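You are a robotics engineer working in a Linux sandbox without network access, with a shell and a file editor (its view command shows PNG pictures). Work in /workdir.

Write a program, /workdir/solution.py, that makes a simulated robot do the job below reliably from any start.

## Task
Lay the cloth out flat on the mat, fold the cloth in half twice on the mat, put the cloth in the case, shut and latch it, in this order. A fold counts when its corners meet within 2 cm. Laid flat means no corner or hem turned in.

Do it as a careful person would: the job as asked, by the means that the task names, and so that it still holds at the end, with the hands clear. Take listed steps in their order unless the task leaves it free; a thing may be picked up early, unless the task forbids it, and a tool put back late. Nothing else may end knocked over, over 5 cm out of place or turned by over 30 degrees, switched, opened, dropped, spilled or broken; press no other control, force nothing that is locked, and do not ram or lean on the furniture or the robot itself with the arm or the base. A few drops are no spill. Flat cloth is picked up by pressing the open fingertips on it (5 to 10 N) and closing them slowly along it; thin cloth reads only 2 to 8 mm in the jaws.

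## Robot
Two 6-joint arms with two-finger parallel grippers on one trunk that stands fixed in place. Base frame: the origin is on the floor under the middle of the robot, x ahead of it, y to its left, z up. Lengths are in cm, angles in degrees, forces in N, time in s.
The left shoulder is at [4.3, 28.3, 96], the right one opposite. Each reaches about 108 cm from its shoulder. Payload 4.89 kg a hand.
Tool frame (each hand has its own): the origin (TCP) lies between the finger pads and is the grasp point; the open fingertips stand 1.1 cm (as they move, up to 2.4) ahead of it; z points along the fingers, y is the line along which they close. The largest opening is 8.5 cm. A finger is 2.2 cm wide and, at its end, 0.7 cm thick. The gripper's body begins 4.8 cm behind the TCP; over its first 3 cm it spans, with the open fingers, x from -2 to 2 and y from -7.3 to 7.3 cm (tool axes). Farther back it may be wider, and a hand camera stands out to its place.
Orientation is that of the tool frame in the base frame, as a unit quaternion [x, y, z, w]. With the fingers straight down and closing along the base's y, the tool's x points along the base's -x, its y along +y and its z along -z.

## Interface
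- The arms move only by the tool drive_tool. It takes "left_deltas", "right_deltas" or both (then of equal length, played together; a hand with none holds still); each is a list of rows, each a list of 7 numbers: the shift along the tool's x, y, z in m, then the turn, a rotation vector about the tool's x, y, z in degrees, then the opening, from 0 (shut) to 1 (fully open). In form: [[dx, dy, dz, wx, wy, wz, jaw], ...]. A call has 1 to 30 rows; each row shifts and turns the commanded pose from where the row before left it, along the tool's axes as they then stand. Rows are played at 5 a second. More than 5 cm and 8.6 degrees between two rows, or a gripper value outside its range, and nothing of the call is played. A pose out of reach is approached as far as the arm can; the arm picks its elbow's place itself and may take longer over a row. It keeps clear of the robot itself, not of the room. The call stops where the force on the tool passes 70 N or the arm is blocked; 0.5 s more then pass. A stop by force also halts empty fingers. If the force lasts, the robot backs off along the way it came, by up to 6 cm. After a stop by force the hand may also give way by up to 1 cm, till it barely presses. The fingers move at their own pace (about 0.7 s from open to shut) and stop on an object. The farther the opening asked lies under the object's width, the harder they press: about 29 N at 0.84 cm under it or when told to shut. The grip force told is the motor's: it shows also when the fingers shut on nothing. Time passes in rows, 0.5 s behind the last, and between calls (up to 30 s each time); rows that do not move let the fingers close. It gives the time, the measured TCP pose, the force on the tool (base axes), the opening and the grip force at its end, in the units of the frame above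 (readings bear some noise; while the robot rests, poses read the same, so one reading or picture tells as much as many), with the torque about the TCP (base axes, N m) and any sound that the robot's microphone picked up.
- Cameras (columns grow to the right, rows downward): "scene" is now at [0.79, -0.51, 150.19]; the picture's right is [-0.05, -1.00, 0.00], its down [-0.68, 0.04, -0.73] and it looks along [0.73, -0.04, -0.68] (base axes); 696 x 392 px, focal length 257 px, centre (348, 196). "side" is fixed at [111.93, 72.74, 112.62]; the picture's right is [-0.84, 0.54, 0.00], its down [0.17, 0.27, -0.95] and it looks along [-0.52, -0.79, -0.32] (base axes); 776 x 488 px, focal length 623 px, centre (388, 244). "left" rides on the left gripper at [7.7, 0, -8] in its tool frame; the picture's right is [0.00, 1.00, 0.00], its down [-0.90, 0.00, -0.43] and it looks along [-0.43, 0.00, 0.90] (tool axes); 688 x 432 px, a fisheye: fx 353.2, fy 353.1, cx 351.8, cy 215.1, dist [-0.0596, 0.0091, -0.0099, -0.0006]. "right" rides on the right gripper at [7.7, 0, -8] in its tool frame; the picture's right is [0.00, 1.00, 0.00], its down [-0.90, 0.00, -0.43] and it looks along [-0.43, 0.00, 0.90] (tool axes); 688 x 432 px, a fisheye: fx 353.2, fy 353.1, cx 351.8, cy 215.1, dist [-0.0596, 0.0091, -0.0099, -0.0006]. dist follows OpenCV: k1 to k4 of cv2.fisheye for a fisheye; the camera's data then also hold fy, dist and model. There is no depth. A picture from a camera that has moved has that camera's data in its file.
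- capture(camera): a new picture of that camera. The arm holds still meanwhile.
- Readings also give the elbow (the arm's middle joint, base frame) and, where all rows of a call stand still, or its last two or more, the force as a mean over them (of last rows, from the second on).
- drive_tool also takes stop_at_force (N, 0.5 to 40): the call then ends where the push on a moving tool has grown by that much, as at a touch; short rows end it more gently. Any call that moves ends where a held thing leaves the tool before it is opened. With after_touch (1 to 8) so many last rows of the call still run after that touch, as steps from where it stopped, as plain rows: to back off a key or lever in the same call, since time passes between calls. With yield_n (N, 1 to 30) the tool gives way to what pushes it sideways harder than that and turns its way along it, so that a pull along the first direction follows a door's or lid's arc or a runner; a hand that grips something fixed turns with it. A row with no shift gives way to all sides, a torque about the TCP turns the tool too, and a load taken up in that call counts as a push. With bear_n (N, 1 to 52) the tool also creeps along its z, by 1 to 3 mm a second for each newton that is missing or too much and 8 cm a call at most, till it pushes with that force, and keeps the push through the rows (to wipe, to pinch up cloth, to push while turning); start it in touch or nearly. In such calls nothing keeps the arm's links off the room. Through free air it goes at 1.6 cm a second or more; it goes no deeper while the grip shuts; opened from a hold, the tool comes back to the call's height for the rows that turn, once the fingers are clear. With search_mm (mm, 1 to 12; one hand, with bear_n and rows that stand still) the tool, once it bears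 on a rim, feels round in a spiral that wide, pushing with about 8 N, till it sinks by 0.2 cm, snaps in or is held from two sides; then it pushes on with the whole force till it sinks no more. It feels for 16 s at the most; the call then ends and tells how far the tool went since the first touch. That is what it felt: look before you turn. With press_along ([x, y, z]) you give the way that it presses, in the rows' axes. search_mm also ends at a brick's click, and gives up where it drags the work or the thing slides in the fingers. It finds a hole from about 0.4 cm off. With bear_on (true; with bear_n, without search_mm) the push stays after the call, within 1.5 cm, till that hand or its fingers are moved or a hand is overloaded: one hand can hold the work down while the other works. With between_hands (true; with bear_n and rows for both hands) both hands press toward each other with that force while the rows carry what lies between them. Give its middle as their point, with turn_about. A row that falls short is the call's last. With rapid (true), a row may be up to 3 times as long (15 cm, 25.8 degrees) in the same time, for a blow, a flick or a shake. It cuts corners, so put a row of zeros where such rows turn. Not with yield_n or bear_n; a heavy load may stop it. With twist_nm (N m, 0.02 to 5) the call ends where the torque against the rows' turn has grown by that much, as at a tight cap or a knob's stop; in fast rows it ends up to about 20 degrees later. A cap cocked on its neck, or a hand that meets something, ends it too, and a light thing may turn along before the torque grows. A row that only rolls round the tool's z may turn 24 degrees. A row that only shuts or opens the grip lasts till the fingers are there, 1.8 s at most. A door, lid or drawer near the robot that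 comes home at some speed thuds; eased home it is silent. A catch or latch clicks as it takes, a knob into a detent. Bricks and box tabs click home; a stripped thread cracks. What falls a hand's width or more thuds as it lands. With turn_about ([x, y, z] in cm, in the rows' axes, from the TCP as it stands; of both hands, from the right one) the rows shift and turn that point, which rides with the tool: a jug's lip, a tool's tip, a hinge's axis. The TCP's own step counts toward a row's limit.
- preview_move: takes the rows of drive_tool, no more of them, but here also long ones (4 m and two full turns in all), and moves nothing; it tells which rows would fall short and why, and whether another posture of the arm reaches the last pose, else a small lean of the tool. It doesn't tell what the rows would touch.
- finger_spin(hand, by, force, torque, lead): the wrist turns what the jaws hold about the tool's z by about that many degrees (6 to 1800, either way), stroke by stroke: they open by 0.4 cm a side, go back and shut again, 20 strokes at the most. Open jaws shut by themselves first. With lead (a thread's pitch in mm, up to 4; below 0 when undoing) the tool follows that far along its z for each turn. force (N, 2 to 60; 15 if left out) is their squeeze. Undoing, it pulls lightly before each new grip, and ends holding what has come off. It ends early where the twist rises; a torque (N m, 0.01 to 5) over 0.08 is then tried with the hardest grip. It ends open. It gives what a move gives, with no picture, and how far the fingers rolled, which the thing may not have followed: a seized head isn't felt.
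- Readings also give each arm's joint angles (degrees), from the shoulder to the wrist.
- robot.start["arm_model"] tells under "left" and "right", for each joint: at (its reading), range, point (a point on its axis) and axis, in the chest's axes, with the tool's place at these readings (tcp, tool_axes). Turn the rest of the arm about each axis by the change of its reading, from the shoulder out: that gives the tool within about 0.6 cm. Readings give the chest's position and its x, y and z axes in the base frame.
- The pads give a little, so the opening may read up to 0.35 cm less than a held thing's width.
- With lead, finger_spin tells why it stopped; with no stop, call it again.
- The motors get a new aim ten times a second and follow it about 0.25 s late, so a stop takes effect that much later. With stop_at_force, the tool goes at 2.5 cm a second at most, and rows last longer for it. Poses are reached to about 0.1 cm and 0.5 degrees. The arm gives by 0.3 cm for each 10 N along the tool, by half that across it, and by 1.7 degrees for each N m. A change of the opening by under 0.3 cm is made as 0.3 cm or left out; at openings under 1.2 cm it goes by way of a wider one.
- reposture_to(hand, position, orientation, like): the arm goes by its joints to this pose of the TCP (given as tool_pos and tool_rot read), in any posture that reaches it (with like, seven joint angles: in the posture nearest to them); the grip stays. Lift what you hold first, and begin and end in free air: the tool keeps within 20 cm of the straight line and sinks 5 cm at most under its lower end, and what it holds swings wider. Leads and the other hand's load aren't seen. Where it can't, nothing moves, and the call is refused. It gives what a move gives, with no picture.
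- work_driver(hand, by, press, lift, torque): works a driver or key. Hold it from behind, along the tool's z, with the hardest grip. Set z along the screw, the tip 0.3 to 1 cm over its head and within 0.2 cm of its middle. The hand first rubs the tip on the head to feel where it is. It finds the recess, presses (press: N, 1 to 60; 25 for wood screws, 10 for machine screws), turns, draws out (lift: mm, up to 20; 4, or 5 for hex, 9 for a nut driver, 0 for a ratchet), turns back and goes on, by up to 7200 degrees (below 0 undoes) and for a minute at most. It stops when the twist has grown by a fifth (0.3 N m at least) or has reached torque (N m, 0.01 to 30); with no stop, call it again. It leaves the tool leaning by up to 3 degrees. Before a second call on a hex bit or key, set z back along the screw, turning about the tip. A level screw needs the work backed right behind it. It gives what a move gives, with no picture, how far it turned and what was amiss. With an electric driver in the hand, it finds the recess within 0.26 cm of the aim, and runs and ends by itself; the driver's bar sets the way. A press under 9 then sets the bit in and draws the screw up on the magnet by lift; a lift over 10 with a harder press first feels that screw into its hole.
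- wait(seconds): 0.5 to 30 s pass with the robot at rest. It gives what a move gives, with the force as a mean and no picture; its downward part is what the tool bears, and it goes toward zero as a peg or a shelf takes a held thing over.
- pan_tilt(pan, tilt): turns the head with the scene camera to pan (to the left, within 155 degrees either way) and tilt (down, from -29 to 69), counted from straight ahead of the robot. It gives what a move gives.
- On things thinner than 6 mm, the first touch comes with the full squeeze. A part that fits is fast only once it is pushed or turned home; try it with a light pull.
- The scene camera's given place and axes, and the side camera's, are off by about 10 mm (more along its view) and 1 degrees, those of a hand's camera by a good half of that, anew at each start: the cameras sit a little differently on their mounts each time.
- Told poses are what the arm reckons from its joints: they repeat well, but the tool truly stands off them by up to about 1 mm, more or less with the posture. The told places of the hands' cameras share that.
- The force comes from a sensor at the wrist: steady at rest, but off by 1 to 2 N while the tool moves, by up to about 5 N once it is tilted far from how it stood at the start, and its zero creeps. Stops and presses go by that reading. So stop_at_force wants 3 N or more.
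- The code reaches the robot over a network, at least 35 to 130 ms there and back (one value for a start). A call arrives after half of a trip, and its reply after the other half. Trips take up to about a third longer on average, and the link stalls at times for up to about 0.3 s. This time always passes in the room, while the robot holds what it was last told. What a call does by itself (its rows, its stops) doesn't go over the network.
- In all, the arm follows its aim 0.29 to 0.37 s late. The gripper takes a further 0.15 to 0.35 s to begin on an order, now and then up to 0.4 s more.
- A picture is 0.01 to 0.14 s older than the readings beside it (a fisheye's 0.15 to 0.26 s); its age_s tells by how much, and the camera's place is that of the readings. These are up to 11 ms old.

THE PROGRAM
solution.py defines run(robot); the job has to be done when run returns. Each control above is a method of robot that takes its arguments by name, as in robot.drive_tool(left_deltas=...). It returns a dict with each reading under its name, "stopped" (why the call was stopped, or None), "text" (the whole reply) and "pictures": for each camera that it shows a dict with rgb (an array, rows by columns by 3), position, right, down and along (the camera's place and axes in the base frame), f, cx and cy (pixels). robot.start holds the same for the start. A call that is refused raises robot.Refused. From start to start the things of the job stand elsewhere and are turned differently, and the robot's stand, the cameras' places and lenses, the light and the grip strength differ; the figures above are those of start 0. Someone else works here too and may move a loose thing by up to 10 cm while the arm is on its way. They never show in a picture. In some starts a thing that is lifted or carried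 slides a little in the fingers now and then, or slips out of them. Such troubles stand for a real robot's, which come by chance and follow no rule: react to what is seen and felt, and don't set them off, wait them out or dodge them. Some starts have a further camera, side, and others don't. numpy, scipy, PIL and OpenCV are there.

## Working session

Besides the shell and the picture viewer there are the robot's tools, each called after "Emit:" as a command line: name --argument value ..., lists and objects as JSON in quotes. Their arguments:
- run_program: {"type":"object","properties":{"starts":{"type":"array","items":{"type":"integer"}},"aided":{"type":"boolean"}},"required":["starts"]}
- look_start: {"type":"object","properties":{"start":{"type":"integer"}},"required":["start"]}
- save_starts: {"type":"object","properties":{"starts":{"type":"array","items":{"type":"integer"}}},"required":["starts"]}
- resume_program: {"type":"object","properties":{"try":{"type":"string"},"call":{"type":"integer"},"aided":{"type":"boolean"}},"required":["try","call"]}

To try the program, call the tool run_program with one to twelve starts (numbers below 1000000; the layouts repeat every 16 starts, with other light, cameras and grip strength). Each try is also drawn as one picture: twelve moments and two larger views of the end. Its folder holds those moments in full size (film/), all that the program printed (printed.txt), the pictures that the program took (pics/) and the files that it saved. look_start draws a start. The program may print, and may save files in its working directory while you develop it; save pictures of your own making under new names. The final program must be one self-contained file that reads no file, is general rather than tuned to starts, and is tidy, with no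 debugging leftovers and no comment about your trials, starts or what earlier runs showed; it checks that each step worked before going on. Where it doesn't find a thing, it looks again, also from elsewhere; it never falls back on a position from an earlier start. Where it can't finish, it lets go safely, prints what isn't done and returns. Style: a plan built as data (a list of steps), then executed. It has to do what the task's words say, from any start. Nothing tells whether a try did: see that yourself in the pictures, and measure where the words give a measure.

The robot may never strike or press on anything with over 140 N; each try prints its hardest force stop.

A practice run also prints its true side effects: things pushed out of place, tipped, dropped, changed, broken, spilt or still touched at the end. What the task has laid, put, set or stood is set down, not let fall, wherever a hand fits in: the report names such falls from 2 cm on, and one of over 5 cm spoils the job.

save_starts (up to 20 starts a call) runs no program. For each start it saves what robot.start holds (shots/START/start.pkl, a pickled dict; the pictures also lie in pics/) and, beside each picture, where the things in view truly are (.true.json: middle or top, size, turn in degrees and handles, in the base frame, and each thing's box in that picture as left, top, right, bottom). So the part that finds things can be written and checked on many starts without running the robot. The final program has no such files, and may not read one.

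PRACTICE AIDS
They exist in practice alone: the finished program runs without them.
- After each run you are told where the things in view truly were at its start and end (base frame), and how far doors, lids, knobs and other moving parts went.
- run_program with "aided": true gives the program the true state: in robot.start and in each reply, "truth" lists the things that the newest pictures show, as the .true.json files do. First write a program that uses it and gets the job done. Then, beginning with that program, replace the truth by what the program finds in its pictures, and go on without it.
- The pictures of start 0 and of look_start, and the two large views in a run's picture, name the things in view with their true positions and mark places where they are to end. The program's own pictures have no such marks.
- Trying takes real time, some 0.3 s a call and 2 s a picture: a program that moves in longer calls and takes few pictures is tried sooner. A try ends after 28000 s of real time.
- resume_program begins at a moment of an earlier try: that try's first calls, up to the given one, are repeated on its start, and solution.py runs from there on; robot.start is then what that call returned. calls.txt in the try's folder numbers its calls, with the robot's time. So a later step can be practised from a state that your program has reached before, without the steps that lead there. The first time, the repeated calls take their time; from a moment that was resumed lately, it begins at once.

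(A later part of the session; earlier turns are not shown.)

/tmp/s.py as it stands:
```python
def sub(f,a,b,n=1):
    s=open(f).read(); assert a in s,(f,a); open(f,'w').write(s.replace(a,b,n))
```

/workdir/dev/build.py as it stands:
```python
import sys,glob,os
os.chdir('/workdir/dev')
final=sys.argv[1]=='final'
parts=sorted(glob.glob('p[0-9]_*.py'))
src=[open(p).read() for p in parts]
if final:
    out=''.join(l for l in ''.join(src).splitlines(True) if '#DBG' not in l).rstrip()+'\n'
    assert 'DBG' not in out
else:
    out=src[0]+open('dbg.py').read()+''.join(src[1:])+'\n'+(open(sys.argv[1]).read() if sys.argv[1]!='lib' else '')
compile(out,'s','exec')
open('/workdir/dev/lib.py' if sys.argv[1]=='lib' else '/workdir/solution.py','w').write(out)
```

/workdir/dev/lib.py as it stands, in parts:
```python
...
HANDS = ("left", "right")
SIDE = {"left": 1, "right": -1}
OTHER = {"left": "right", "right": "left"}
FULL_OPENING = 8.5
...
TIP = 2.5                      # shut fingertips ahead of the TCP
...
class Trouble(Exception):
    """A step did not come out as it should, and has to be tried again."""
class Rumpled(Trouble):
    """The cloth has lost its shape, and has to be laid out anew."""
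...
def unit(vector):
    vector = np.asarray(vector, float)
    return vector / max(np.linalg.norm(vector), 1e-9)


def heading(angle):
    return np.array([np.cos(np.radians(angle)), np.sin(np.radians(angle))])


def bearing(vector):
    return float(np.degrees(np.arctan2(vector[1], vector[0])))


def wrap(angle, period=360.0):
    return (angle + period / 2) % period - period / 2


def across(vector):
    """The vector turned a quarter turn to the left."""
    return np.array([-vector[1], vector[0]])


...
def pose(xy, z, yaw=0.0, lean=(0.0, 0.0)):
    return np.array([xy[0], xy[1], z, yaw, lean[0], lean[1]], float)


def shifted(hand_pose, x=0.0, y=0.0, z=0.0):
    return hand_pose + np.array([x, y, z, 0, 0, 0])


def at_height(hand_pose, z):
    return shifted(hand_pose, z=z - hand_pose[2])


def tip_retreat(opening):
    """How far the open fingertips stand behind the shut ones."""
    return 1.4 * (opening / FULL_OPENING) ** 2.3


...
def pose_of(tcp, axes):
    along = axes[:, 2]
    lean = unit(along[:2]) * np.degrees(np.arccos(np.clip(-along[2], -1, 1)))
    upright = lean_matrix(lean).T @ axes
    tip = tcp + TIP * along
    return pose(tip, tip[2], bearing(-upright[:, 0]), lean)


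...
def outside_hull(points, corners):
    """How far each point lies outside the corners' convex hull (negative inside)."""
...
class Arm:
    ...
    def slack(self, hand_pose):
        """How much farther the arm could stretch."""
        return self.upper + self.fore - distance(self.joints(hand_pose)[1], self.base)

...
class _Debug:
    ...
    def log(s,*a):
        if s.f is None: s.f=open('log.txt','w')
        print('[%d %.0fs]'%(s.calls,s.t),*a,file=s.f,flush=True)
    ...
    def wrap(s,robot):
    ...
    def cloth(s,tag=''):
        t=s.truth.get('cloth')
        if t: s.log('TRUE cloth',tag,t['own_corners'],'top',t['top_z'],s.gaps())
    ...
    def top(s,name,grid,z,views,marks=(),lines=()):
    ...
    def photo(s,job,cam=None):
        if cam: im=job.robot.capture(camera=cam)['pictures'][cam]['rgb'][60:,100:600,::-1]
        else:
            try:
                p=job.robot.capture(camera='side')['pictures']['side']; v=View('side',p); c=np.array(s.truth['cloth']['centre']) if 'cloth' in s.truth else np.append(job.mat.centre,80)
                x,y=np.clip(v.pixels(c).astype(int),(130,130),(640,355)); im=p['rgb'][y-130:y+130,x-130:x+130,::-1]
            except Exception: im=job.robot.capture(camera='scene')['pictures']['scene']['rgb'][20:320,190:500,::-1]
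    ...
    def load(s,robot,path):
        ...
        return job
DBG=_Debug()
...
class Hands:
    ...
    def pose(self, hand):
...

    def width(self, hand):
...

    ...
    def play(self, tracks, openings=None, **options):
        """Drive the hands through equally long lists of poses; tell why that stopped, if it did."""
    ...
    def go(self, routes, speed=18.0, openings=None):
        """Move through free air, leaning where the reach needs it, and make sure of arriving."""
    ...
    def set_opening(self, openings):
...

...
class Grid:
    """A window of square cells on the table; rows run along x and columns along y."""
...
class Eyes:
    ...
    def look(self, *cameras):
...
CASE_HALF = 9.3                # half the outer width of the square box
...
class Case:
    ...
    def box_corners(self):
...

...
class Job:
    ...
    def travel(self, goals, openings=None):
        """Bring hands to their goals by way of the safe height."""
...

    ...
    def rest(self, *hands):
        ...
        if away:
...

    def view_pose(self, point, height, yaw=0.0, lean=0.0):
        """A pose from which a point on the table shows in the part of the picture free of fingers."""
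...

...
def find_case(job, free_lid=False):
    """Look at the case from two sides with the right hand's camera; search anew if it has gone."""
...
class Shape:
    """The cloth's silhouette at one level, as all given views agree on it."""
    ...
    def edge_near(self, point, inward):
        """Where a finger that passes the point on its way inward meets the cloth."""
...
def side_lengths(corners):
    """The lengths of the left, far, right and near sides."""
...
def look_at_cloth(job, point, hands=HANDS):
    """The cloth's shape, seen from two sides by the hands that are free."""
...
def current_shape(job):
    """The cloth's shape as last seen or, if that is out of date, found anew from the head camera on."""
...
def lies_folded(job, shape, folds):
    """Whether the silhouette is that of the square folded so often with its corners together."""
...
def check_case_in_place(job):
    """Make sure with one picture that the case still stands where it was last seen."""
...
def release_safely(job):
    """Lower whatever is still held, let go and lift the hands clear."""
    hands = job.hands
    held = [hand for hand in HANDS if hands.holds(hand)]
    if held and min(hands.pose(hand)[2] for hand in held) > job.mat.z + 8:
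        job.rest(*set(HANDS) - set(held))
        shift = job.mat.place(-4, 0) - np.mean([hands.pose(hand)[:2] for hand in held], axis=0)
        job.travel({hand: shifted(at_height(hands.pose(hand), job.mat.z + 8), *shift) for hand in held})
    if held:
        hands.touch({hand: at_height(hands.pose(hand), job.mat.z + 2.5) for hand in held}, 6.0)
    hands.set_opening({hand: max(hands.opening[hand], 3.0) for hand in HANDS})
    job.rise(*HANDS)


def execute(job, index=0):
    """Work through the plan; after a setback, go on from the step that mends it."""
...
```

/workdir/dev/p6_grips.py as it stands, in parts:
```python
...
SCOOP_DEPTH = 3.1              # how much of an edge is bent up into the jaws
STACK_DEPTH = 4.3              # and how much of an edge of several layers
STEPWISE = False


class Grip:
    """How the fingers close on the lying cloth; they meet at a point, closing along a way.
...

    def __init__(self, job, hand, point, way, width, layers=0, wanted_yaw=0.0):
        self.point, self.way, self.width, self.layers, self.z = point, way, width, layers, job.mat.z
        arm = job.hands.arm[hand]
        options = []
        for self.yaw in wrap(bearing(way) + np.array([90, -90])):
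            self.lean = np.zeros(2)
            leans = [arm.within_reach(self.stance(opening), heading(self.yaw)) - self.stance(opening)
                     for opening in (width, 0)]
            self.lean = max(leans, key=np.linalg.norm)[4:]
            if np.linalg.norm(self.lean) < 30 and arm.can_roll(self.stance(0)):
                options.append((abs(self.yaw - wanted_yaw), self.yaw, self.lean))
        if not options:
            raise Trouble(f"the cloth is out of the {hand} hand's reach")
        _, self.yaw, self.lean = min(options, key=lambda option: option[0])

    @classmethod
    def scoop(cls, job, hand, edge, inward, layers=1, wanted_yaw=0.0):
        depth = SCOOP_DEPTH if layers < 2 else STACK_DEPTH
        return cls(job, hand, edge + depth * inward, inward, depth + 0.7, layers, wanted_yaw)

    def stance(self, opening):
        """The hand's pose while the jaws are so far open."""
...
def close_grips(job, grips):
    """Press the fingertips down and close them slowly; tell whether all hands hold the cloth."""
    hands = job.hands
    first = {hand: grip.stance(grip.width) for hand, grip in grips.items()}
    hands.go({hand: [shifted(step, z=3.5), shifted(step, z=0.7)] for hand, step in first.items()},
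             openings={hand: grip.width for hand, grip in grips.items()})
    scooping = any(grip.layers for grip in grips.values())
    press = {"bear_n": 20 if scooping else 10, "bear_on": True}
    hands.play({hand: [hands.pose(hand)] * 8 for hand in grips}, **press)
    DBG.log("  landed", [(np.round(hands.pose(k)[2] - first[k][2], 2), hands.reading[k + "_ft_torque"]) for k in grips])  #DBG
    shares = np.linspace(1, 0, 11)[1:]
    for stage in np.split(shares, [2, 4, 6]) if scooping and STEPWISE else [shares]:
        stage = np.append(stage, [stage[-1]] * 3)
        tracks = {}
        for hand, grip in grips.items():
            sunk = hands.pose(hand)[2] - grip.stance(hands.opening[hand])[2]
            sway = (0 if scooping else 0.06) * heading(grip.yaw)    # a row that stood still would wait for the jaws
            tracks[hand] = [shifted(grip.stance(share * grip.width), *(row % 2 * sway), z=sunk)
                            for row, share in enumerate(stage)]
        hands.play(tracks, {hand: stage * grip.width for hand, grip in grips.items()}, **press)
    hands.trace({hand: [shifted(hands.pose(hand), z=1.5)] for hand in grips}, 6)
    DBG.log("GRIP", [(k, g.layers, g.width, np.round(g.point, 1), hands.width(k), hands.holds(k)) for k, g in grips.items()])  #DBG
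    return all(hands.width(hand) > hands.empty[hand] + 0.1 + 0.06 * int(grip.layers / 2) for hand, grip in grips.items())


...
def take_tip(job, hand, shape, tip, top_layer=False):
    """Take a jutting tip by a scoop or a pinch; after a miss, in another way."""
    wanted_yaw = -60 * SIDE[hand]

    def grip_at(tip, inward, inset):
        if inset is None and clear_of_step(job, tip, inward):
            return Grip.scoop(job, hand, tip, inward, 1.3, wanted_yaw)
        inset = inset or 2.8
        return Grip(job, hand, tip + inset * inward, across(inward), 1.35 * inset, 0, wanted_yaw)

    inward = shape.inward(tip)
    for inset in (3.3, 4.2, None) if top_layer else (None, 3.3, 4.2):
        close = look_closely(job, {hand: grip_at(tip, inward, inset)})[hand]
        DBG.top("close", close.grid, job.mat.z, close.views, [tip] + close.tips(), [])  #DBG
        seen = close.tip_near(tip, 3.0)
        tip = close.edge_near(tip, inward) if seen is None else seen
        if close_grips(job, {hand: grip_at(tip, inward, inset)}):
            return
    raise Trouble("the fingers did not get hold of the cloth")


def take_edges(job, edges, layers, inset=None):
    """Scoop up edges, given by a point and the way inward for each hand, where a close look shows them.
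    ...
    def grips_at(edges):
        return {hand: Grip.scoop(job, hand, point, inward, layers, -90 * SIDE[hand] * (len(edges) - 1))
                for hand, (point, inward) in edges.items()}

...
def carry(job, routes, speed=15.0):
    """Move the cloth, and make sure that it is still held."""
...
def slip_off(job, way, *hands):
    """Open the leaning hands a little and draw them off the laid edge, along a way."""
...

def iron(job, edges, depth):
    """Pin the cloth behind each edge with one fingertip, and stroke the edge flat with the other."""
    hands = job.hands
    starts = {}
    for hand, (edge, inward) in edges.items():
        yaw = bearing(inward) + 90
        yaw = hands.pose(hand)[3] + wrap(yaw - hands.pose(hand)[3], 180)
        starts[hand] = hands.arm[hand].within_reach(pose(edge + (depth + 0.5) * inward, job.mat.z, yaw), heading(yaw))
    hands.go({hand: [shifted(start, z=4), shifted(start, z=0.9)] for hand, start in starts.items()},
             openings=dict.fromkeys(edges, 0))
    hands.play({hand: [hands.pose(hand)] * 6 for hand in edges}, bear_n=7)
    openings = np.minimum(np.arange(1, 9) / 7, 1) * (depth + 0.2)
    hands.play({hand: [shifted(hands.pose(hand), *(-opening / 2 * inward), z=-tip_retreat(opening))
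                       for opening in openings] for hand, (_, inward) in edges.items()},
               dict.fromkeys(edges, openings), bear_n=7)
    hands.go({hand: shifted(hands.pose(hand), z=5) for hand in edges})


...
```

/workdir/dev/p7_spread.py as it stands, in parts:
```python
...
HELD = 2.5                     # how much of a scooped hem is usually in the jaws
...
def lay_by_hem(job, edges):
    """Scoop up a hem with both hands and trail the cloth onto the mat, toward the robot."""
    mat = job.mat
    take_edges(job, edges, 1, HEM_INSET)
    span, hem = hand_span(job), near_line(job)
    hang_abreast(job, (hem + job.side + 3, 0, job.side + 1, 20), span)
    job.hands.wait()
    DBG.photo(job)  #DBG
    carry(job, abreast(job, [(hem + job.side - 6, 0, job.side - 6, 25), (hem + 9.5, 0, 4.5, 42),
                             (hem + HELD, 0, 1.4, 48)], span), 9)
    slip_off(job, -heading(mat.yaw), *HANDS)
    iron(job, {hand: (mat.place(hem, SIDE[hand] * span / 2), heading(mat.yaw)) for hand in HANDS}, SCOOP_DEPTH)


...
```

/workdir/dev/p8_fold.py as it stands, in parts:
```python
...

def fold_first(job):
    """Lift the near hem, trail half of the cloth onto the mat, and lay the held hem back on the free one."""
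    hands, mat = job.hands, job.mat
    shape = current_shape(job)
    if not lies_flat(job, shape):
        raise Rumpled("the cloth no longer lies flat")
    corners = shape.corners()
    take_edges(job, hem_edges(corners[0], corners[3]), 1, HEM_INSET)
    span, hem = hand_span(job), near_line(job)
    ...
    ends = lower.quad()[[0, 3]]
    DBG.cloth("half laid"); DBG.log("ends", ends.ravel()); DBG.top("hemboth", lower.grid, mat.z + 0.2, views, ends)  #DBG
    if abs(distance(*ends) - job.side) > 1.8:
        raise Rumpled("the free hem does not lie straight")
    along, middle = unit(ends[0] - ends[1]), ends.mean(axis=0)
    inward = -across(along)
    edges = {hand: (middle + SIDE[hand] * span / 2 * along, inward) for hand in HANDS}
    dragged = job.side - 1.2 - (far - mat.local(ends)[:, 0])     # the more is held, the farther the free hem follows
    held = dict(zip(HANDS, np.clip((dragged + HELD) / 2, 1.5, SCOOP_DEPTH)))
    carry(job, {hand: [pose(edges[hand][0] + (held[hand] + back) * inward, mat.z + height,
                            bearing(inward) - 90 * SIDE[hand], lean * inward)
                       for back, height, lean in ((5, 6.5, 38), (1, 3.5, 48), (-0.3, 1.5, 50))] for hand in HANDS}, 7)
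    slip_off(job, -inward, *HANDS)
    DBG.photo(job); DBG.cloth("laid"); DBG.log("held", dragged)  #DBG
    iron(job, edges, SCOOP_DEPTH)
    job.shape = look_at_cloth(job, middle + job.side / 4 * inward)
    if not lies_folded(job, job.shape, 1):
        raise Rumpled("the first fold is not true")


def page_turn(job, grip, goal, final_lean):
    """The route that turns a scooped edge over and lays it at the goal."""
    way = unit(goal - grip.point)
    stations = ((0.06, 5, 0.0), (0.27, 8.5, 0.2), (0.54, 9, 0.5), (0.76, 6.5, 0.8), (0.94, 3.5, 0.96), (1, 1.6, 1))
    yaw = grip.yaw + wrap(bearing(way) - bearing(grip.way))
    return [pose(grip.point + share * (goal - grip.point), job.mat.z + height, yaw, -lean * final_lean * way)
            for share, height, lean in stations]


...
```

```bash
cd /workdir/dev; cat /tmp/s.py; cat > /tmp/ed.py <<'E'
exec(open('/tmp/s.py').read())
f='/workdir/dev/p6_grips.py'
sub(f,'''STACK_DEPTH = 4.3              # and how much of an edge of several layers
STEPWISE = False
''','')
sub(f,'''    def scoop(cls, job, hand, edge, inward, layers=1, wanted_yaw=0.0):
        depth = SCOOP_DEPTH if layers < 2 else STACK_DEPTH
        return cls(job, hand, edge + depth * inward, inward, depth + 0.7, layers, wanted_yaw)
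''','''    def scoop(cls, job, hand, edge, inward, layers=1):
        depth = SCOOP_DEPTH + (0.7 if layers > 2 else 0)
        return cls(job, hand, edge + depth * inward, inward, depth + 0.7, layers)
''')
sub(f,'width, layers=0, wanted_yaw=0.0):','width, layers=0):')
sub(f,'abs(self.yaw - wanted_yaw)','abs(self.yaw + 60 * SIDE[hand])')
sub(f,'np.linalg.norm(self.lean) < 30','np.linalg.norm(self.lean) < 35')
sub(f,'''    shares = np.linspace(1, 0, 11)[1:]
    for stage in np.split(shares, [2, 4, 6]) if scooping and STEPWISE else [shares]:
        stage = np.append(stage, [stage[-1]] * 3)
        tracks = {}
        for hand, grip in grips.items():
            sunk = hands.pose(hand)[2] - grip.stance(hands.opening[hand])[2]
            sway = (0 if scooping else 0.06) * heading(grip.yaw)    # a row that stood still would wait for the jaws
            tracks[hand] = [shifted(grip.stance(share * grip.width), *(row % 2 * sway), z=sunk)
                            for row, share in enumerate(stage)]
        hands.play(tracks, {hand: stage * grip.width for hand, grip in grips.items()}, **press)
''','''    shares = np.maximum(np.linspace(0.9, -0.3, 13), 0)
    tracks = {}
    for hand, grip in grips.items():
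        sunk = hands.pose(hand)[2] - first[hand][2]
        sway = (0 if scooping else 0.06) * heading(grip.yaw)    # a row that stood still would wait for the jaws
        tracks[hand] = [shifted(grip.stance(share * grip.width), *(row % 2 * sway), z=sunk)
                        for row, share in enumerate(shares)]
    hands.play(tracks, {hand: shares * grip.width for hand, grip in grips.items()}, **press)
''')
sub(f,'''    return all(hands.width(hand) > hands.empty[hand] + 0.1 + 0.06 * int(grip.layers / 2) for hand, grip in grips.items())''','''    return all(hands.width(hand) > hands.empty[hand] + 0.1 for hand in grips)''')
sub(f,'''    wanted_yaw = -60 * SIDE[hand]

''','')
sub(f,'1.3, wanted_yaw)','1.3)')
sub(f,'1.35 * inset, 0, wanted_yaw)','1.35 * inset)')
sub(f,'''        return {hand: Grip.scoop(job, hand, point, inward, layers, -90 * SIDE[hand] * (len(edges) - 1))
                for hand, (point, inward) in edges.items()}''','''        return {hand: Grip.scoop(job, hand, point, inward, layers) for hand, (point, inward) in edges.items()}''')
sub(f,'def iron(job, edges, depth):','def iron(job, edges):')
sub(f,'(depth + 0.5) * inward','(SCOOP_DEPTH + 0.5) * inward')
sub(f,'* (depth + 0.2)','* (SCOOP_DEPTH + 0.2)')
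sub('/workdir/dev/p7_spread.py','for hand in HANDS}, SCOOP_DEPTH)','for hand in HANDS})')
f='/workdir/dev/p8_fold.py'
sub(f,'iron(job, edges, SCOOP_DEPTH)','iron(job, edges)')
sub(f,'np.clip((dragged + HELD) / 2, 1.5, SCOOP_DEPTH)','np.clip(dragged, 1.3, SCOOP_DEPTH + 0.3)')
sub(f,'((5, 6.5, 38), (1, 3.5, 48), (-0.3, 1.5, 50))','((5, 6.5, 38), (1.3, 3.5, 48), (0.1, 1.5, 50))')
s=open(f).read()
s=s[:s.index('def page_turn')]+'''def turning_hand(job):
    """The hand that makes the second fold, from its own end of the strip."""
    return "left" if job.mat.centre[1] > -2.5 else "right"


def strip_end(shape, hand):
    """The open corner at a hand's end of the strip, and the ways from there along the strip and to its crease."""
    corners = shape.corners()
    inward = SIDE[hand] * unit(corners[3] - corners[0])
    return corners[0 if hand == "left" else 3], inward, SIDE[hand] * across(inward)


def edge_pose(tip, inward, along, lean, slant, opening=0.0):
    """Jaws round a raised edge with the lower fingertip at a point; they lean inward and slant along the edge."""
    c, s = heading(lean)
    down, up, along = np.append(s * inward, -c), np.append(c * inward, s), np.append(along, 0)
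    c, s = heading(slant)
    z, x = c * down + s * along, s * down - c * along
    return pose_of(tip + opening / 2 * up + (tip_retreat(opening) - TIP) * z, np.column_stack([x, np.cross(z, x), z]))


def take_strip_end(job, shape, hand):
    """Take both layers at the strip's end, which the other hand raises by the crease; give the hand's slant."""
    hands, helper, z = job.hands, OTHER[hand], job.mat.z
    corner, inward, along = strip_end(shape, hand)
    last = np.append(corner + END_INSET * along + (job.side - DRAW - 2) * inward, z + 1.5)
    slant = next((slant for slant in range(0, 40, 2)
                  if hands.arm[hand].slack(edge_pose(last, inward, along, -45, slant)) > 3), 40)

    def at(depth, height, opening=5.0):
        return edge_pose(np.append(corner + END_INSET * along + depth * inward, z + height), inward, along, 45, slant, opening)

    job.travel({hand: at(-7, 8)}, {hand: 5.0})
    crease = shape.edge_near(corner + job.side / 2 * along + 6 * inward, -along)
    grip = take_edges(job, {helper: (crease, -along)}, 2, 6)[helper]
    corner = corner + (grip.point - crease) @ inward * inward

    def raised(height):
        return pose(grip.point - 0.18 * height * along, z + height, grip.yaw, -max(25, np.linalg.norm(grip.lean)) * inward)

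    hands.go({helper: raised(4.5), hand: at(-2, 0.9)}, 10)
    hands.go({hand: at(2.3, 0.8)}, 6)
    DBG.photo(job, hand); DBG.cloth("in")  #DBG
    hands.go({helper: raised(2.2)}, 5)
    openings = [5, 4, 3, 2, 1, 0, 0, 0]
    hands.play({hand: [at(2.3, 0.8, opening) for opening in openings[:-1]]}, {hand: openings[1:]})
    DBG.photo(job, hand); DBG.cloth("shut"); DBG.log("END GRIP", hands.width(hand), "slant", slant)  #DBG
    hands.set_opening({helper: 2.5})
    hands.go({helper: [shifted(raised(7), *(2 * inward)), shifted(raised(16), *(12 * inward))]})
    if hands.width(hand) < hands.empty[hand] + 0.18:
        slip_off(job, -inward, hand)
        raise Trouble("the fingers did not get both layers")
    carry(job, {hand: at(2.3 - DRAW, 1.0, 0)}, 6)
    return slant


def fold_second(job):
    """Take one end of the strip, draw it straight, and turn it over onto the other end."""
    hands, hand = job.hands, turning_hand(job)
    shape = current_shape(job)
    if not lies_folded(job, shape, 1):
        raise Rumpled("the cloth no longer lies folded")
    length = side_lengths(shape.corners())[3]
    slant = take_strip_end(job, shape, hand)
    start = hands.pose(hand)[:2]
    shape = look_at_cloth(job, shape.middle, [OTHER[hand]])
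    corner, back, along = strip_end(shape, OTHER[hand])
    held = length - (start - corner) @ back
    DBG.log("held", round(held, 2), "inset", round((start - corner) @ along, 2), corner)  #DBG
    if not 0.5 < held < 4.5:
        raise Rumpled("the strip does not lie straight")
    job.rest(OTHER[hand])
    goal = corner + (start - corner) @ along * along + (held - 0.4) * back
    stations = ((0.04, 4, 32), (0.25, 8.5, 10), (0.52, 9.5, -12), (0.76, 6.5, -30), (0.94, 3.5, -43), (1, 1.6, -45))
    carry(job, {hand: [edge_pose(np.append(start + share * (goal - start), job.mat.z + height), -back, along, lean, slant)
                       for share, height, lean in stations]}, 7)
    DBG.photo(job, hand); DBG.cloth("over")  #DBG
    slip_off(job, -back, hand)
    DBG.photo(job, hand); DBG.photo(job); DBG.cloth("laid")  #DBG
    job.shape = look_at_cloth(job, corner + job.side / 4 * (back + along), [hand])
    if not lies_folded(job, job.shape, 2):
        raise Rumpled("the second fold is not true")


def stow_cloth(job):
    """Scoop up the folded cloth by its last crease and trail it over a side wall into the case."""
    hands = job.hands
    shape = current_shape(job)
    if not lies_folded(job, shape, 2):
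        raise Rumpled("the cloth no longer lies folded")
    corner, inward, along = strip_end(shape, turning_hand(job))
    crease = shape.edge_near(corner + job.side / 4 * along, inward)
    job.rest("left")
    find_case(job)
    case = job.case
    grip = take_edges(job, {"right": (crease, inward)}, 4)["right"]
    DBG.cloth("scooped"); DBG.photo(job, "right")  #DBG
    yaw = wrap(case.yaw - 180)
    tail = heading(bearing(inward) + yaw - grip.yaw)
    drop = job.side / 2 - HELD

    def inside(back, height, lean=0.0):
        return pose(case.centre + back * tail, case.z + 0.4 + height, yaw, lean * tail)

    carry(job, {"right": [pose(grip.point + ahead * inward, job.mat.z + height, grip.yaw)
                          for ahead, height in ((1, 4), (4, drop - 1), (5, drop + 3))]}, 8)
    DBG.cloth("hanging"); DBG.photo(job)  #DBG
    entry = inside(CASE_HALF + 3, drop + 3, 10)
    carry(job, {"right": [at_height(hands.pose("right"), job.safe_z - 6), at_height(entry, job.safe_z - 6)]}, 15)
    check_case_in_place(job)
    end = HELD - job.side / 4 + 0.5
    carry(job, {"right": [entry, inside(5, 9.5, 20), inside(end + 2, 6, 22), inside(end, 2.0, 20)]}, 7)
    DBG.photo(job); DBG.cloth("set down")  #DBG
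    hands.set_opening({"right": 2.0})
    hands.go({"right": [inside(end - 1.5, 6, 20), inside(end - 1.5, 11, 10)]}, 7)
    DBG.photo(job)  #DBG
    job.travel({"right": job.view_pose(case.centre, 30, yaw)}, {"right": FULL_OPENING})
    shape = Shape(job, job.eyes.look("right"), Grid(case.centre, 30, 0.15), case.z + 1.0)
    DBG.cloth("stowed"); DBG.top("stowed", shape.grid, case.z + 1, shape.views, [], [case.box_corners()[[0, 2, 6, 4]]]); DBG.log("in case", shape.area, side_lengths(shape.corners()), outside_hull(shape.contour, case.box_corners()[:, :2]).max())  #DBG
    if shape.area < 0.15 * job.side ** 2 or outside_hull(shape.contour, case.box_corners()[:, :2]).max() > 0.5:
        raise Rumpled("the cloth does not lie in the case")
'''
s=s.replace('''def fold_first(job):''','''END_INSET = 5.0                # from the strip's open corner to the finger that takes its end
DRAW = 6.0                     # how far the strip is drawn toward the turning hand


def fold_first(job):''')
open(f,'w').write(s)
E
python3 /tmp/ed.py; cat > e40.py <<'E'


def run(robot):
    job=DBG.load(DBG.wrap(robot),'/workdir/runs/036_start9/state_3_472.pkl'); DBG.most=1; DBG.calls=508
    execute(job,4)
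E
python3 build.py e40.py
```

```text
def sub(f,a,b,n=1):
    s=open(f).read(); assert a in s,(f,a); open(f,'w').write(s.replace(a,b,n))
```

Emit:
resume_program --try "047_start9" --call 508 --aided true

```text
start 9: the program ran to its end; ended at 952 s after 34 calls; force stops 0; side effects: none; picture: runs/062_start9/film.png
truly, at the start (base frame, cm): cloth middle [74.1, 30.3, 75.8], its own corners [[79.9, 36.4, 74.1], [78.1, 28.0, 74.1], [64.4, 23.9, 74.1], [77.8, 30.4, 77.0]], 24% lying open; mat top [81.0, 0.0, 74.2], turned -90.0 degrees; case top [87.2, -32.0, 74.4], turned 165.0 degrees; case lid middle [83.7, -44.7, 88.7], turned to 112.0 degrees (shut 0.0, open 112.0); case middle [87.3, -31.6, 76.9], turned 165.0 degrees; case latch middle [90.2, -21.1, 78.4], turned to 75.0 degrees (shut 0.0, open 75.0)
truly, at the end (base frame, cm): cloth middle [70.9, 2.6, 75.0], its own corners [[70.3, -14.1, 74.3], [66.7, -9.2, 74.6], [64.9, 17.5, 75.5], [65.6, 11.1, 74.3]], 43% lying open; mat top [81.0, 0.0, 74.2], turned -90.0 degrees; case top [76.0, -45.0, 74.4], turned 180.0 degrees
truly, parts that move: case lid turns from 0 (shut) to 112 (open) degrees: 112 at the start, 112 to 112 on the way, 112 at the end; case latch turns from 0 (shut) to 75 (open) degrees: 75 at the start, 75 to 75 on the way, 75 at the end
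Setback in 'fold the cloth again': the strip does not lie straight.
```

```bash
cd /workdir; cut -c1-230 runs/062_start9/log.txt | grep -v "  view\|saved"; python3 dev/mont.py 3 600 runs/062_start9/d0*.jpg
```

```text
[508 0s] STEP fold the cloth again
[509 896s]   drive  l [ 51.9  35.9 109.3  -0.   -0.1   0. ] w8.53 F[-0.5  0.3  0. ] | r [ 52.1 -36.1 109.2   0.   -0.2   0.1] w8.53 F[-0.2  1.  -0.4]  
[513 901s]   drive  l [ 71.7  12.3 110.   -0.    0.1   0.3] w8.53 F[-0.8  0.1 -0.5] | r [ 71.5 -13.8 110.2  -0.   -0.3   0. ] w8.53 F[-0.6  0.4 -0.3]  
[516 901s] TRUE cloth look [[68.3, -15.7, 74.3], [67.0, -15.2, 74.6], [64.9, 10.8, 75.3], [65.3, 11.0, 75.1]] top 76.1 d01,12,23,30,02,13=[ 1.4 26.1  0.5 26.9 26.7 26.3] open 0.50
[516 901s] area 388
[516 901s] folded? 1 [ 0.47  1.68  0.13 -0.12] gaps [0.03 0.58 0.42 0.33] out 0.64
[517 906s]   drive  l [ 69.7  16.4  83.7  15.2  28.6 -40. ] w5.00 F[-0.5  0.3  0.8] | r [ 71.5 -13.8 110.2  -0.   -0.2   0. ] w8.53 F[-0.2  0.6  0. ]  
[518 912s]   drive  l [ 69.7  16.4  83.6  15.2  28.6 -40. ] w5.00 F[-0.4  0.3  0.5] | r [78.5  6.3 84.1 95.8 -1.8  0.1] w7.04 F[-0.4  1.1  0.1]  
[520 912s]   edge right [79.6  6.4] [-0.78  1.8 ]
[521 914s]   drive  l [ 69.7  16.4  83.6  15.2  28.6 -40. ] w5.00 F[-0.5  0.4  0.7] | r [77.7  8.1 74.7 95.8 -2.  -0.2] w3.84 F[-0.1  0.7 -0.5]  
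[522 917s]   drive {'bear_n': 20, 'bear_on': True} l [ 69.7  16.4  83.7  15.2  28.6 -40. ] w5.00 F[-0.4  0.4  0.7] | r [77.7  8.1 74.  95.8 -1.9 -0.2] w3.92 F[-1.4 -0.7 14.8]  
[522 917s]   landed [(np.float64(0.03), [-0.27, 0.16, 0.03])]
[523 920s]   drive {'bear_n': 20, 'bear_on': True} l [ 69.7  16.4  83.6  15.2  28.6 -40. ] w5.00 F[-0.4  0.3  0.8] | r [76.3  7.9 74.2 95.7 -3.1 -0.2] w0.84 F[12.3  2.  19. ]  
[524 922s]   drive  l [ 69.7  16.4  83.6  15.2  28.6 -40. ] w5.00 F[-0.4  0.2  0.9] | r [75.7  7.8 74.4 95.7 -4.  -0.7] w0.16 F[-0.1  1.1  0.3]  
[524 922s] GRIP [('right', 2, 3.8, array([75.8,  7.9]), 0.16, True)]
[525 924s]   drive  l [ 70.1  13.3  76.6  15.2  28.6 -40. ] w5.00 F[-0.4 -0.1  0.7] | r [74.9  7.7 78.7 95.6 -2.5 25.1] w0.16 F[ 2.8 -1.6 -0.8]  
[526 926s]   drive  l [ 70.5   9.   76.4  14.5  28.2 -40. ] w5.00 F[-0.7 -0.1  0.9] | r [74.9  7.8 78.7 95.6 -2.5 25.1] w0.16 F[ 3.  -1.7 -0.6]  
[527 926s] TRUE cloth in [[68.7, -15.7, 74.3], [67.5, -15.3, 74.6], [65.7, 10.4, 76.2], [65.8, 10.7, 75.3]] top 81.9 d01,12,23,30,02,13=[ 1.3 25.8  1.  26.6 26.3 26.1] open 0.43
[528 928s]   drive  l [ 70.5   9.   76.4  14.6  28.2 -40. ] w5.00 F[-0.4 -0.3  0.6] | r [75.4  7.9 76.4 95.6 -2.5 25.1] w0.16 F[ 3.2 -2.   1. ]  
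[529 930s]   drive  l [ 70.2  11.   74.9  14.6  28.2 -40. ] w0.20 F[ 0.7 -1.   2.2] | r [75.4  7.9 76.3 95.7 -2.7 25.1] w0.16 F[ 2.  -1.3  0.5]  
[530 930s] TRUE cloth shut [[68.7, -15.7, 74.3], [67.5, -15.3, 74.7], [65.4, 11.6, 75.7], [65.7, 10.6, 74.9]] top 79.1 d01,12,23,30,02,13=[ 1.3 27.   1.3 26.5 27.5 26. ] open 0.46
[530 930s] END GRIP 0.2 slant 22
[531 931s]   drive  l [ 70.2  11.   74.9  14.6  28.2 -40. ] w0.20 F[ 0.5 -0.5  2. ] | r [75.4  7.9 76.3 95.7 -2.7 25.1] w2.48 F[ 2.5 -1.8  0.5]  
[532 934s]   drive  l [ 70.1  11.   74.9  14.6  28.2 -40. ] w0.20 F[-0.3  0.3  1.3] | r [74.1 -4.4 90.2 95.6 -2.3 24.8] w2.48 F[ 2.1 -1.8 -0.7]  
[533 936s]   drive  l [ 69.6  17.   75.1  15.2  28.8 -39.6] w0.20 F[-0.1 -0.9  0.4] | r [74.1 -4.3 90.2 95.6 -2.3 24.8] w2.48 F[ 2.3 -1.6 -0.5]  
[534 941s]   drive  l [ 69.6  16.9  75.1  15.2  28.6 -39.7] w0.20 F[ 0.2 -0.7  0.1] | r [ 68.4 -14.7 110.1   0.1  -0.    0.1] w8.53 F[-0.3  1.  -0.4]  
[537 945s]   drive  l [ 69.6  17.   75.1  15.2  28.6 -39.7] w0.20 F[-0.3 -0.6  0.5] | r [ 66.4  -2.7 110.2   0.1   0.   -0.1] w8.53 F[-0.1  0.3  0.1]  
[539 945s] TRUE cloth look [[70.3, -14.1, 74.3], [66.8, -9.3, 74.6], [64.6, 17.3, 74.8], [65.6, 11.2, 74.3]] top 77.3 d01,12,23,30,02,13=[ 5.9 26.7  6.2 25.7 31.9 20.5] open 0.40
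[539 945s] area 297
[539 945s] held -2.17 inset 6.67 [ 67.63 -12.77]
[539 945s] TROUBLE the strip does not lie straight
[540 948s]   drive {'stop_at_force': 6.0} l [ 69.6  17.   76.6  15.2  28.6 -39.7] w0.20 F[-0.5 -0.2  0. ] | r [ 66.4  -2.7 110.2   0.1   0.   -0.1] w8.53 F[-0.1  0.1 -0.1]  
[541 949s]   drive  l [ 69.6  17.   76.6  15.2  28.8 -39.6] w3.00 F[-0.4 -0.1  0.2] | r [ 66.4  -2.7 110.2   0.1   0.   -0.1] w8.53 F[-0.3  0.  -0. ]  
[542 952s]   drive  l [ 69.6  17.1 103.1  15.1  28.6 -39.6] w3.00 F[-0.7  0.   0. ] | r [ 66.4  -2.7 110.2   0.1   0.   -0.1] w8.53 F[-0.6  0.  -0.1]  
```

View /tmp/m.png

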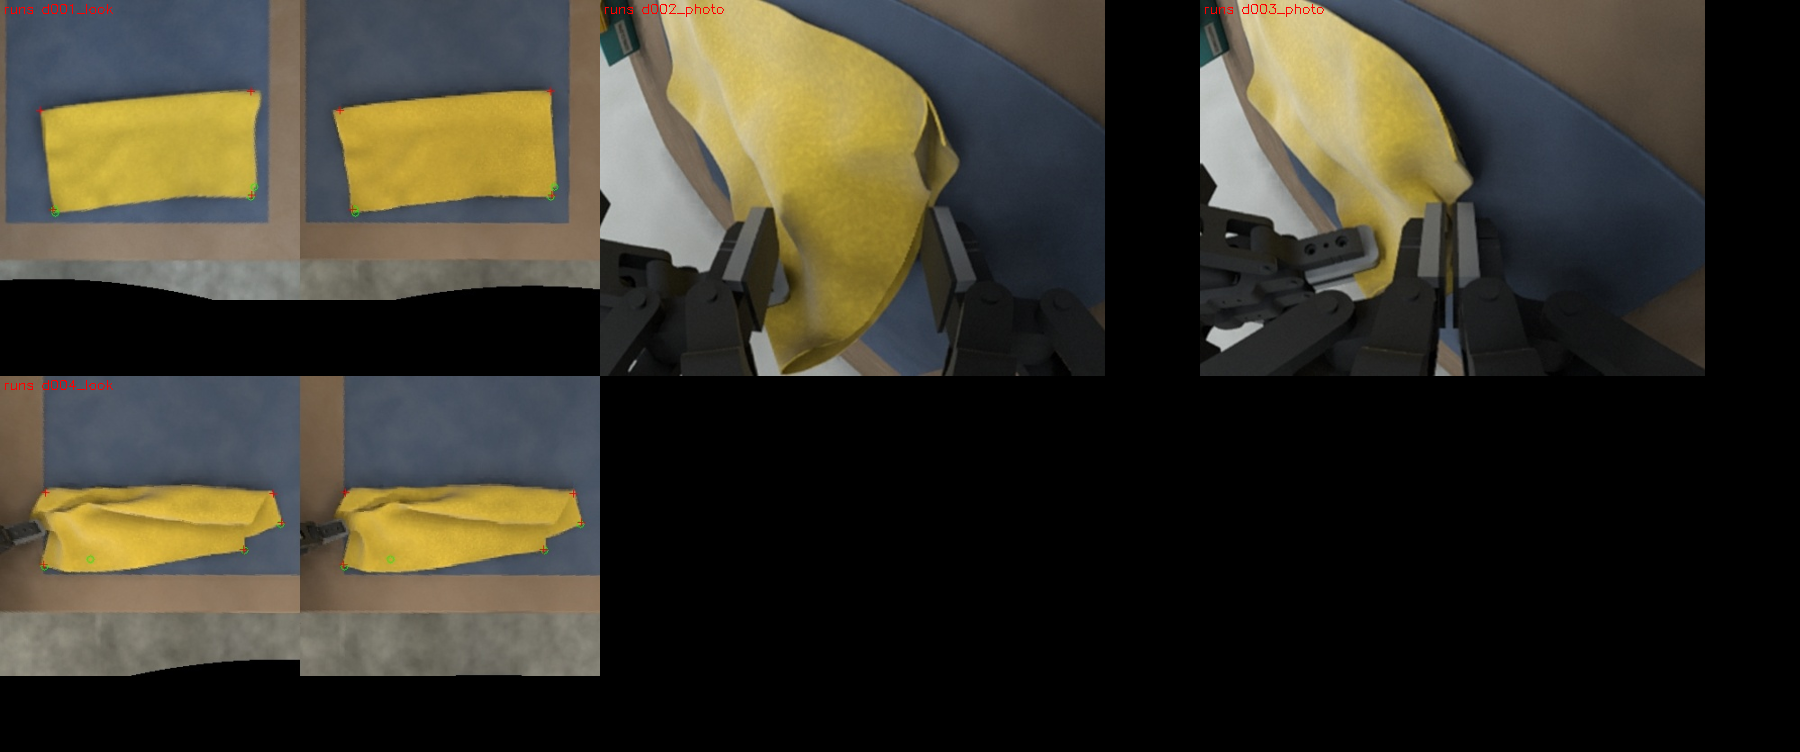

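```bash
cd /workdir/dev; cat > /tmp/ed.py <<'E'
exec(open('/tmp/s.py').read())
f='/workdir/dev/p8_fold.py'
s=open(f).read()
a=s.index('    last = np.append(corner + END_INSET'); b=s.index('    def raised(height):')
s=s[:a]+'''    edge = shape.edge_near(corner + END_INSET * along, inward)
    last = np.append(edge + (job.side - DRAW - END_DEPTH) * inward, z + 1.5)
    slant = next((slant for slant in range(0, 40, 2)
                  if hands.arm[hand].slack(edge_pose(last, inward, along, -42, slant)) > 2.5), 40)

    def at(depth, height, opening=5.0):
        return edge_pose(np.append(edge + depth * inward, z + height), inward, along, 45, slant, opening)

    job.travel({hand: at(-7, 8)}, {hand: 5.0})
    crease = shape.edge_near(corner + job.side / 2 * along + 6 * inward, -along)
    inset = (crease - shape.edge_near(crease - 1.5 * along - 6 * inward, inward)) @ inward
    grip = take_edges(job, {helper: (crease, -along)}, 2, inset)[helper]

'''+s[b:]
s=s.replace('at(2.3','at(END_DEPTH').replace('DRAW = 6.0 ','END_DEPTH = 3.0\nDRAW = 8.0 ').replace('(0.94, 3.5, -43), (1, 1.6, -45)','(0.94, 3.5, -40), (1, 1.6, -42)')
open(f,'w').write(s)
E
python3 /tmp/ed.py; python3 build.py e40.py
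```

```text
(no output)
```

Emit:
resume_program --try "047_start9" --call 508 --aided true

```text
start 9: the program ran to its end; ended at 968 s after 45 calls; force stops 0; side effects: none; picture: runs/063_start9/film.png
truly, at the start (base frame, cm): cloth middle [74.1, 30.3, 75.8], its own corners [[79.9, 36.4, 74.1], [78.1, 28.0, 74.1], [64.4, 23.9, 74.1], [77.8, 30.4, 77.0]], 24% lying open; mat top [81.0, 0.0, 74.2], turned -90.0 degrees; case top [87.2, -32.0, 74.4], turned 165.0 degrees; case lid middle [83.7, -44.7, 88.7], turned to 112.0 degrees (shut 0.0, open 112.0); case middle [87.3, -31.6, 76.9], turned 165.0 degrees; case latch middle [90.2, -21.1, 78.4], turned to 75.0 degrees (shut 0.0, open 75.0)
truly, at the end (base frame, cm): cloth middle [72.1, -1.4, 74.9], its own corners [[68.0, -7.2, 74.3], [66.6, -6.9, 74.4], [66.9, -5.5, 77.0], [68.1, -4.8, 77.2]], 25% lying open; mat top [81.0, 0.0, 74.2], turned -90.0 degrees; case top [76.0, -45.0, 74.4], turned 180.0 degrees; case lid middle [76.0, -58.2, 88.7], turned to 112.0 degrees (shut 0.0, open 112.0); case latch middle [76.0, -33.7, 78.4], turned to 75.0 degrees (shut 0.0, open 75.0); case middle [76.0, -44.5, 76.9], turned 180.0 degrees
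truly, parts that move: case lid turns from 0 (shut) to 112 (open) degrees: 112 at the start, 112 to 112 on the way, 112 at the end; case latch turns from 0 (shut) to 75 (open) degrees: 75 at the start, 75 to 75 on the way, 75 at the end
Setback in 'fold the cloth again': the second fold is not true.
```

```bash
cd /workdir; cut -c1-230 runs/063_start9/log.txt | grep -v "  view\|saved"; python3 dev/mont.py 4 450 runs/063_start9/d0*.jpg
```

```text
[508 0s] STEP fold the cloth again
[509 896s]   drive  l [ 51.9  35.9 109.3  -0.   -0.2   0. ] w8.53 F[-0.4  0.6 -0.1] | r [ 52.1 -36.1 109.2   0.   -0.2   0.1] w8.53 F[-0.2  1.   0. ]  
[513 901s]   drive  l [ 71.7  12.3 110.   -0.    0.1   0.3] w8.53 F[-1.1  0.6 -0.5] | r [ 71.5 -13.8 110.2  -0.   -0.2   0. ] w8.53 F[-0.2  0.4 -0.3]  
[516 901s] TRUE cloth look [[68.3, -15.7, 74.3], [67.0, -15.2, 74.6], [64.9, 10.8, 75.3], [65.3, 11.0, 75.1]] top 76.1 d01,12,23,30,02,13=[ 1.4 26.1  0.5 26.9 26.7 26.3] open 0.50
[516 901s] area 389
[516 901s] folded? 1 [ 0.4   1.7   0.19 -0.1 ] gaps [0.04 0.51 0.6  0.34] out 0.75
[517 906s]   drive  l [ 69.7  16.7  83.7  11.   17.6 -42.9] w5.00 F[-0.6 -0.2  0.4] | r [ 71.5 -13.8 110.2  -0.   -0.2   0. ] w8.53 F[-0.4  0.2 -0.4]  
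[518 911s]   drive  l [ 69.6  16.7  83.7  11.   17.5 -42.9] w5.00 F[-0.3 -0.2  0.1] | r [78.6  6.4 84.2 96.  -1.7 -0. ] w7.04 F[-0.4  0.7  0.8]  
[520 911s]   edge right [79.6  6.4] [-0.7   0.98]
[521 914s]   drive  l [ 69.6  16.7  83.7  11.1  17.7 -42.9] w5.00 F[-0.4  0.1  0.1] | r [77.7  7.3 74.7 95.7 -2.  -0.2] w3.84 F[-0.3  0.9  0. ]  
[522 917s]   drive {'bear_n': 20, 'bear_on': True} l [ 69.6  16.7  83.8  11.   17.6 -42.9] w5.00 F[-0.4 -0.3  0.5] | r [77.8  7.3 74.  95.5 -1.8 -0.1] w3.92 F[-1.7  0.8 14.7]  
[522 917s]   landed [(np.float64(0.02), [-0.28, 0.17, -0.01])]
[523 920s]   drive {'bear_n': 20, 'bear_on': True} l [ 69.7  16.7  83.7  11.   17.6 -42.9] w5.00 F[-0.4 -0.4  0. ] | r [76.3  7.1 74.2 95.4 -3.6 -0.2] w0.56 F[11.4  1.9 17.9]  
[524 921s]   drive  l [ 69.7  16.7  83.7  11.1  17.7 -42.9] w5.00 F[-0.4 -0.2  0.1] | r [75.7  7.  74.4 95.8 -4.2 -0.5] w0.20 F[-0.1  1.   0.1]  
[524 921s] GRIP [('right', 2, 3.8, array([75.8,  7. ]), 0.2, True)]
[525 924s]   drive  l [ 70.3  11.8  76.5  10.4  17.6 -43. ] w5.00 F[-0.8  0.3  0.6] | r [75.   7.  78.7 95.6 -2.4 24.9] w0.20 F[ 3.2 -1.6 -0.4]  
[526 926s]   drive  l [ 70.6   6.9  76.4  10.6  17.6 -42.3] w5.00 F[-0.5  0.7  0.6] | r [75.   7.  78.7 95.6 -2.4 24.9] w0.20 F[ 3.2 -1.8 -0.2]  
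[527 926s] TRUE cloth in [[68.7, -15.7, 74.3], [67.5, -15.3, 74.7], [66.3, 10.9, 74.4], [65.9, 10.2, 74.3]] top 82.0 d01,12,23,30,02,13=[ 1.3 26.2  0.8 26.1 26.7 25.6] open 0.42
[528 927s]   drive  l [ 70.6   6.9  76.4  10.6  17.6 -42.3] w5.00 F[-0.5  0.8  0.5] | r [75.5  7.  76.3 95.6 -2.4 24.9] w0.20 F[ 2.2 -1.8  0.6]  
[529 930s]   drive  l [ 70.5   8.7  75.1  10.6  18.  -43.2] w0.36 F[ 1.8 -3.7  4.1] | r [75.4  7.  76.2 95.6 -2.6 24.8] w0.20 F[ 0.5 -0.6 -0.9]  
[530 930s] TRUE cloth shut [[68.8, -15.4, 74.3], [67.2, -14.3, 74.7], [68.9, 11.1, 74.4], [67.3, 10.5, 74.2]] top 79.7 d01,12,23,30,02,13=[ 2.  25.5  1.7 25.9 26.5 24.8] open 0.43
[530 930s] END GRIP 0.36 slant 12
[531 931s]   drive  l [ 70.5   8.8  75.1  10.8  18.  -43.3] w0.32 F[ 0.9 -3.   4.3] | r [75.5  7.  76.4 95.6 -2.6 24.8] w2.48 F[ 2.  -1.5 -0.2]  
[532 934s]   drive  l [ 70.5   8.8  75.1  10.8  18.  -43.3] w0.32 F[ 0.5 -2.2  4.5] | r [74.1 -5.2 90.1 95.6 -2.6 25. ] w2.48 F[ 2.7 -1.6 -0.3]  
[533 936s]   drive  l [ 69.6  16.9  75.1  10.4  17.3 -43. ] w0.36 F[-0.6 -3.6  4.4] | r [74.1 -5.2 90.1 95.6 -2.6 24.8] w2.48 F[ 2.6 -1.8 -0.1]  
[534 941s]   drive  l [ 69.6  16.9  75.1  10.4  17.3 -43. ] w0.36 F[-0.5 -3.3  4.5] | r [ 68.3 -14.7 110.2  -0.1   0.2   0.2] w8.53 F[-0.3  0.7 -0.7]  
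[537 944s]   drive  l [ 69.6  16.9  75.1  10.4  17.3 -43. ] w0.36 F[-0.5 -3.5  4.6] | r [ 66.4  -2.8 110.1  -0.1  -0.   -0.2] w8.53 F[-0.3  0.1  0.1]  
[539 944s] TRUE cloth look [[68.0, -7.2, 74.3], [66.3, -6.1, 74.7], [67.9, 19.3, 74.2], [66.6, 17.9, 74.2]] top 77.6 d01,12,23,30,02,13=[ 2.1 25.5  1.9 25.1 26.5 24. ] open 0.46
[539 944s] area 357
[539 944s] held 2.65 inset 5.47 [66.35 -7.77]
[540 949s]   drive  l [ 69.6  16.9  75.1  10.4  17.3 -43. ] w0.32 F[-0.5 -3.   4.6] | r [ 52.  -36.  109.2  -0.1  -0.   -0.1] w8.53 F[-0.6  1.1 -0.4]  
[541 954s]   drive  l [71.6 -4.9 75.5  0.9  9.1 43.3] w0.32 F[1.  1.3 5.2] | r [ 52.  -36.  109.2  -0.1  -0.   -0.1] w8.53 F[-0.7  1.2 -0.4]  
[542 954s] TRUE cloth over [[68.0, -7.2, 74.3], [66.5, -6.6, 74.8], [69.6, -3.5, 78.2], [69.3, -3.6, 78.6]] top 78.7 d01,12,23,30,02,13=[1.7 5.5 0.5 5.8 5.6 5.6] open 0.24
[543 956s]   drive  l [71.6 -4.9 75.4  0.9  9.1 42.8] w1.64 F[1.1 0.4 2.1] | r [ 52.  -36.  109.2  -0.1  -0.   -0.1] w8.53 F[-0.6  1.1 -0.4]  
[544 958s]   drive  l [72.1 -9.9 80.4  0.7 16.1 37.2] w1.64 F[ 0.8 -0.2  1. ] | r [ 52.  -36.  109.2  -0.1  -0.   -0.1] w8.53 F[-0.7  1.2 -0.6]  
[546 958s] TRUE cloth laid [[68.0, -7.2, 74.3], [66.6, -6.9, 74.4], [66.9, -5.5, 77.0], [68.1, -4.8, 77.2]] top 77.2 d01,12,23,30,02,13=[1.4 3.  1.4 3.8 3.4 3.8] open 0.25
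[547 962s]   drive  l [ 67.6  12.5 110.2  -0.    0.    0.1] w8.48 F[-0.7 -0.3 -0.4] | r [ 52.  -36.  109.2  -0.1  -0.   -0.1] w8.53 F[-1.1  0.9 -0.3]  
[550 966s]   drive  l [ 65.5   0.6 110.2  -0.   -0.1  -0.1] w8.48 F[-0.2  0.5 -0.3] | r [ 52.  -36.  109.2  -0.1  -0.   -0.1] w8.53 F[-0.7  0.4 -0.1]  
[552 966s] TRUE cloth look [[68.0, -7.2, 74.3], [66.6, -6.9, 74.4], [66.9, -5.5, 77.0], [68.1, -4.8, 77.2]] top 77.2 d01,12,23,30,02,13=[1.4 3.  1.4 3.8 3.4 3.8] open 0.25
[552 966s] area 190
[552 966s] folded? 2 [ 2.55  0.16 -1.37 -0.63] gaps [1.32 0.97 1.88 0.55] out 1.69
[552 966s] TROUBLE the second fold is not true
[553 968s]   drive  l [ 65.6   0.6 110.2  -0.    0.   -0.1] w8.48 F[-0.2  0.4 -0.3] | r [ 52.  -36.  109.2  -0.1  -0.   -0.1] w8.53 F[-0.8  0.6 -0.1]  
```

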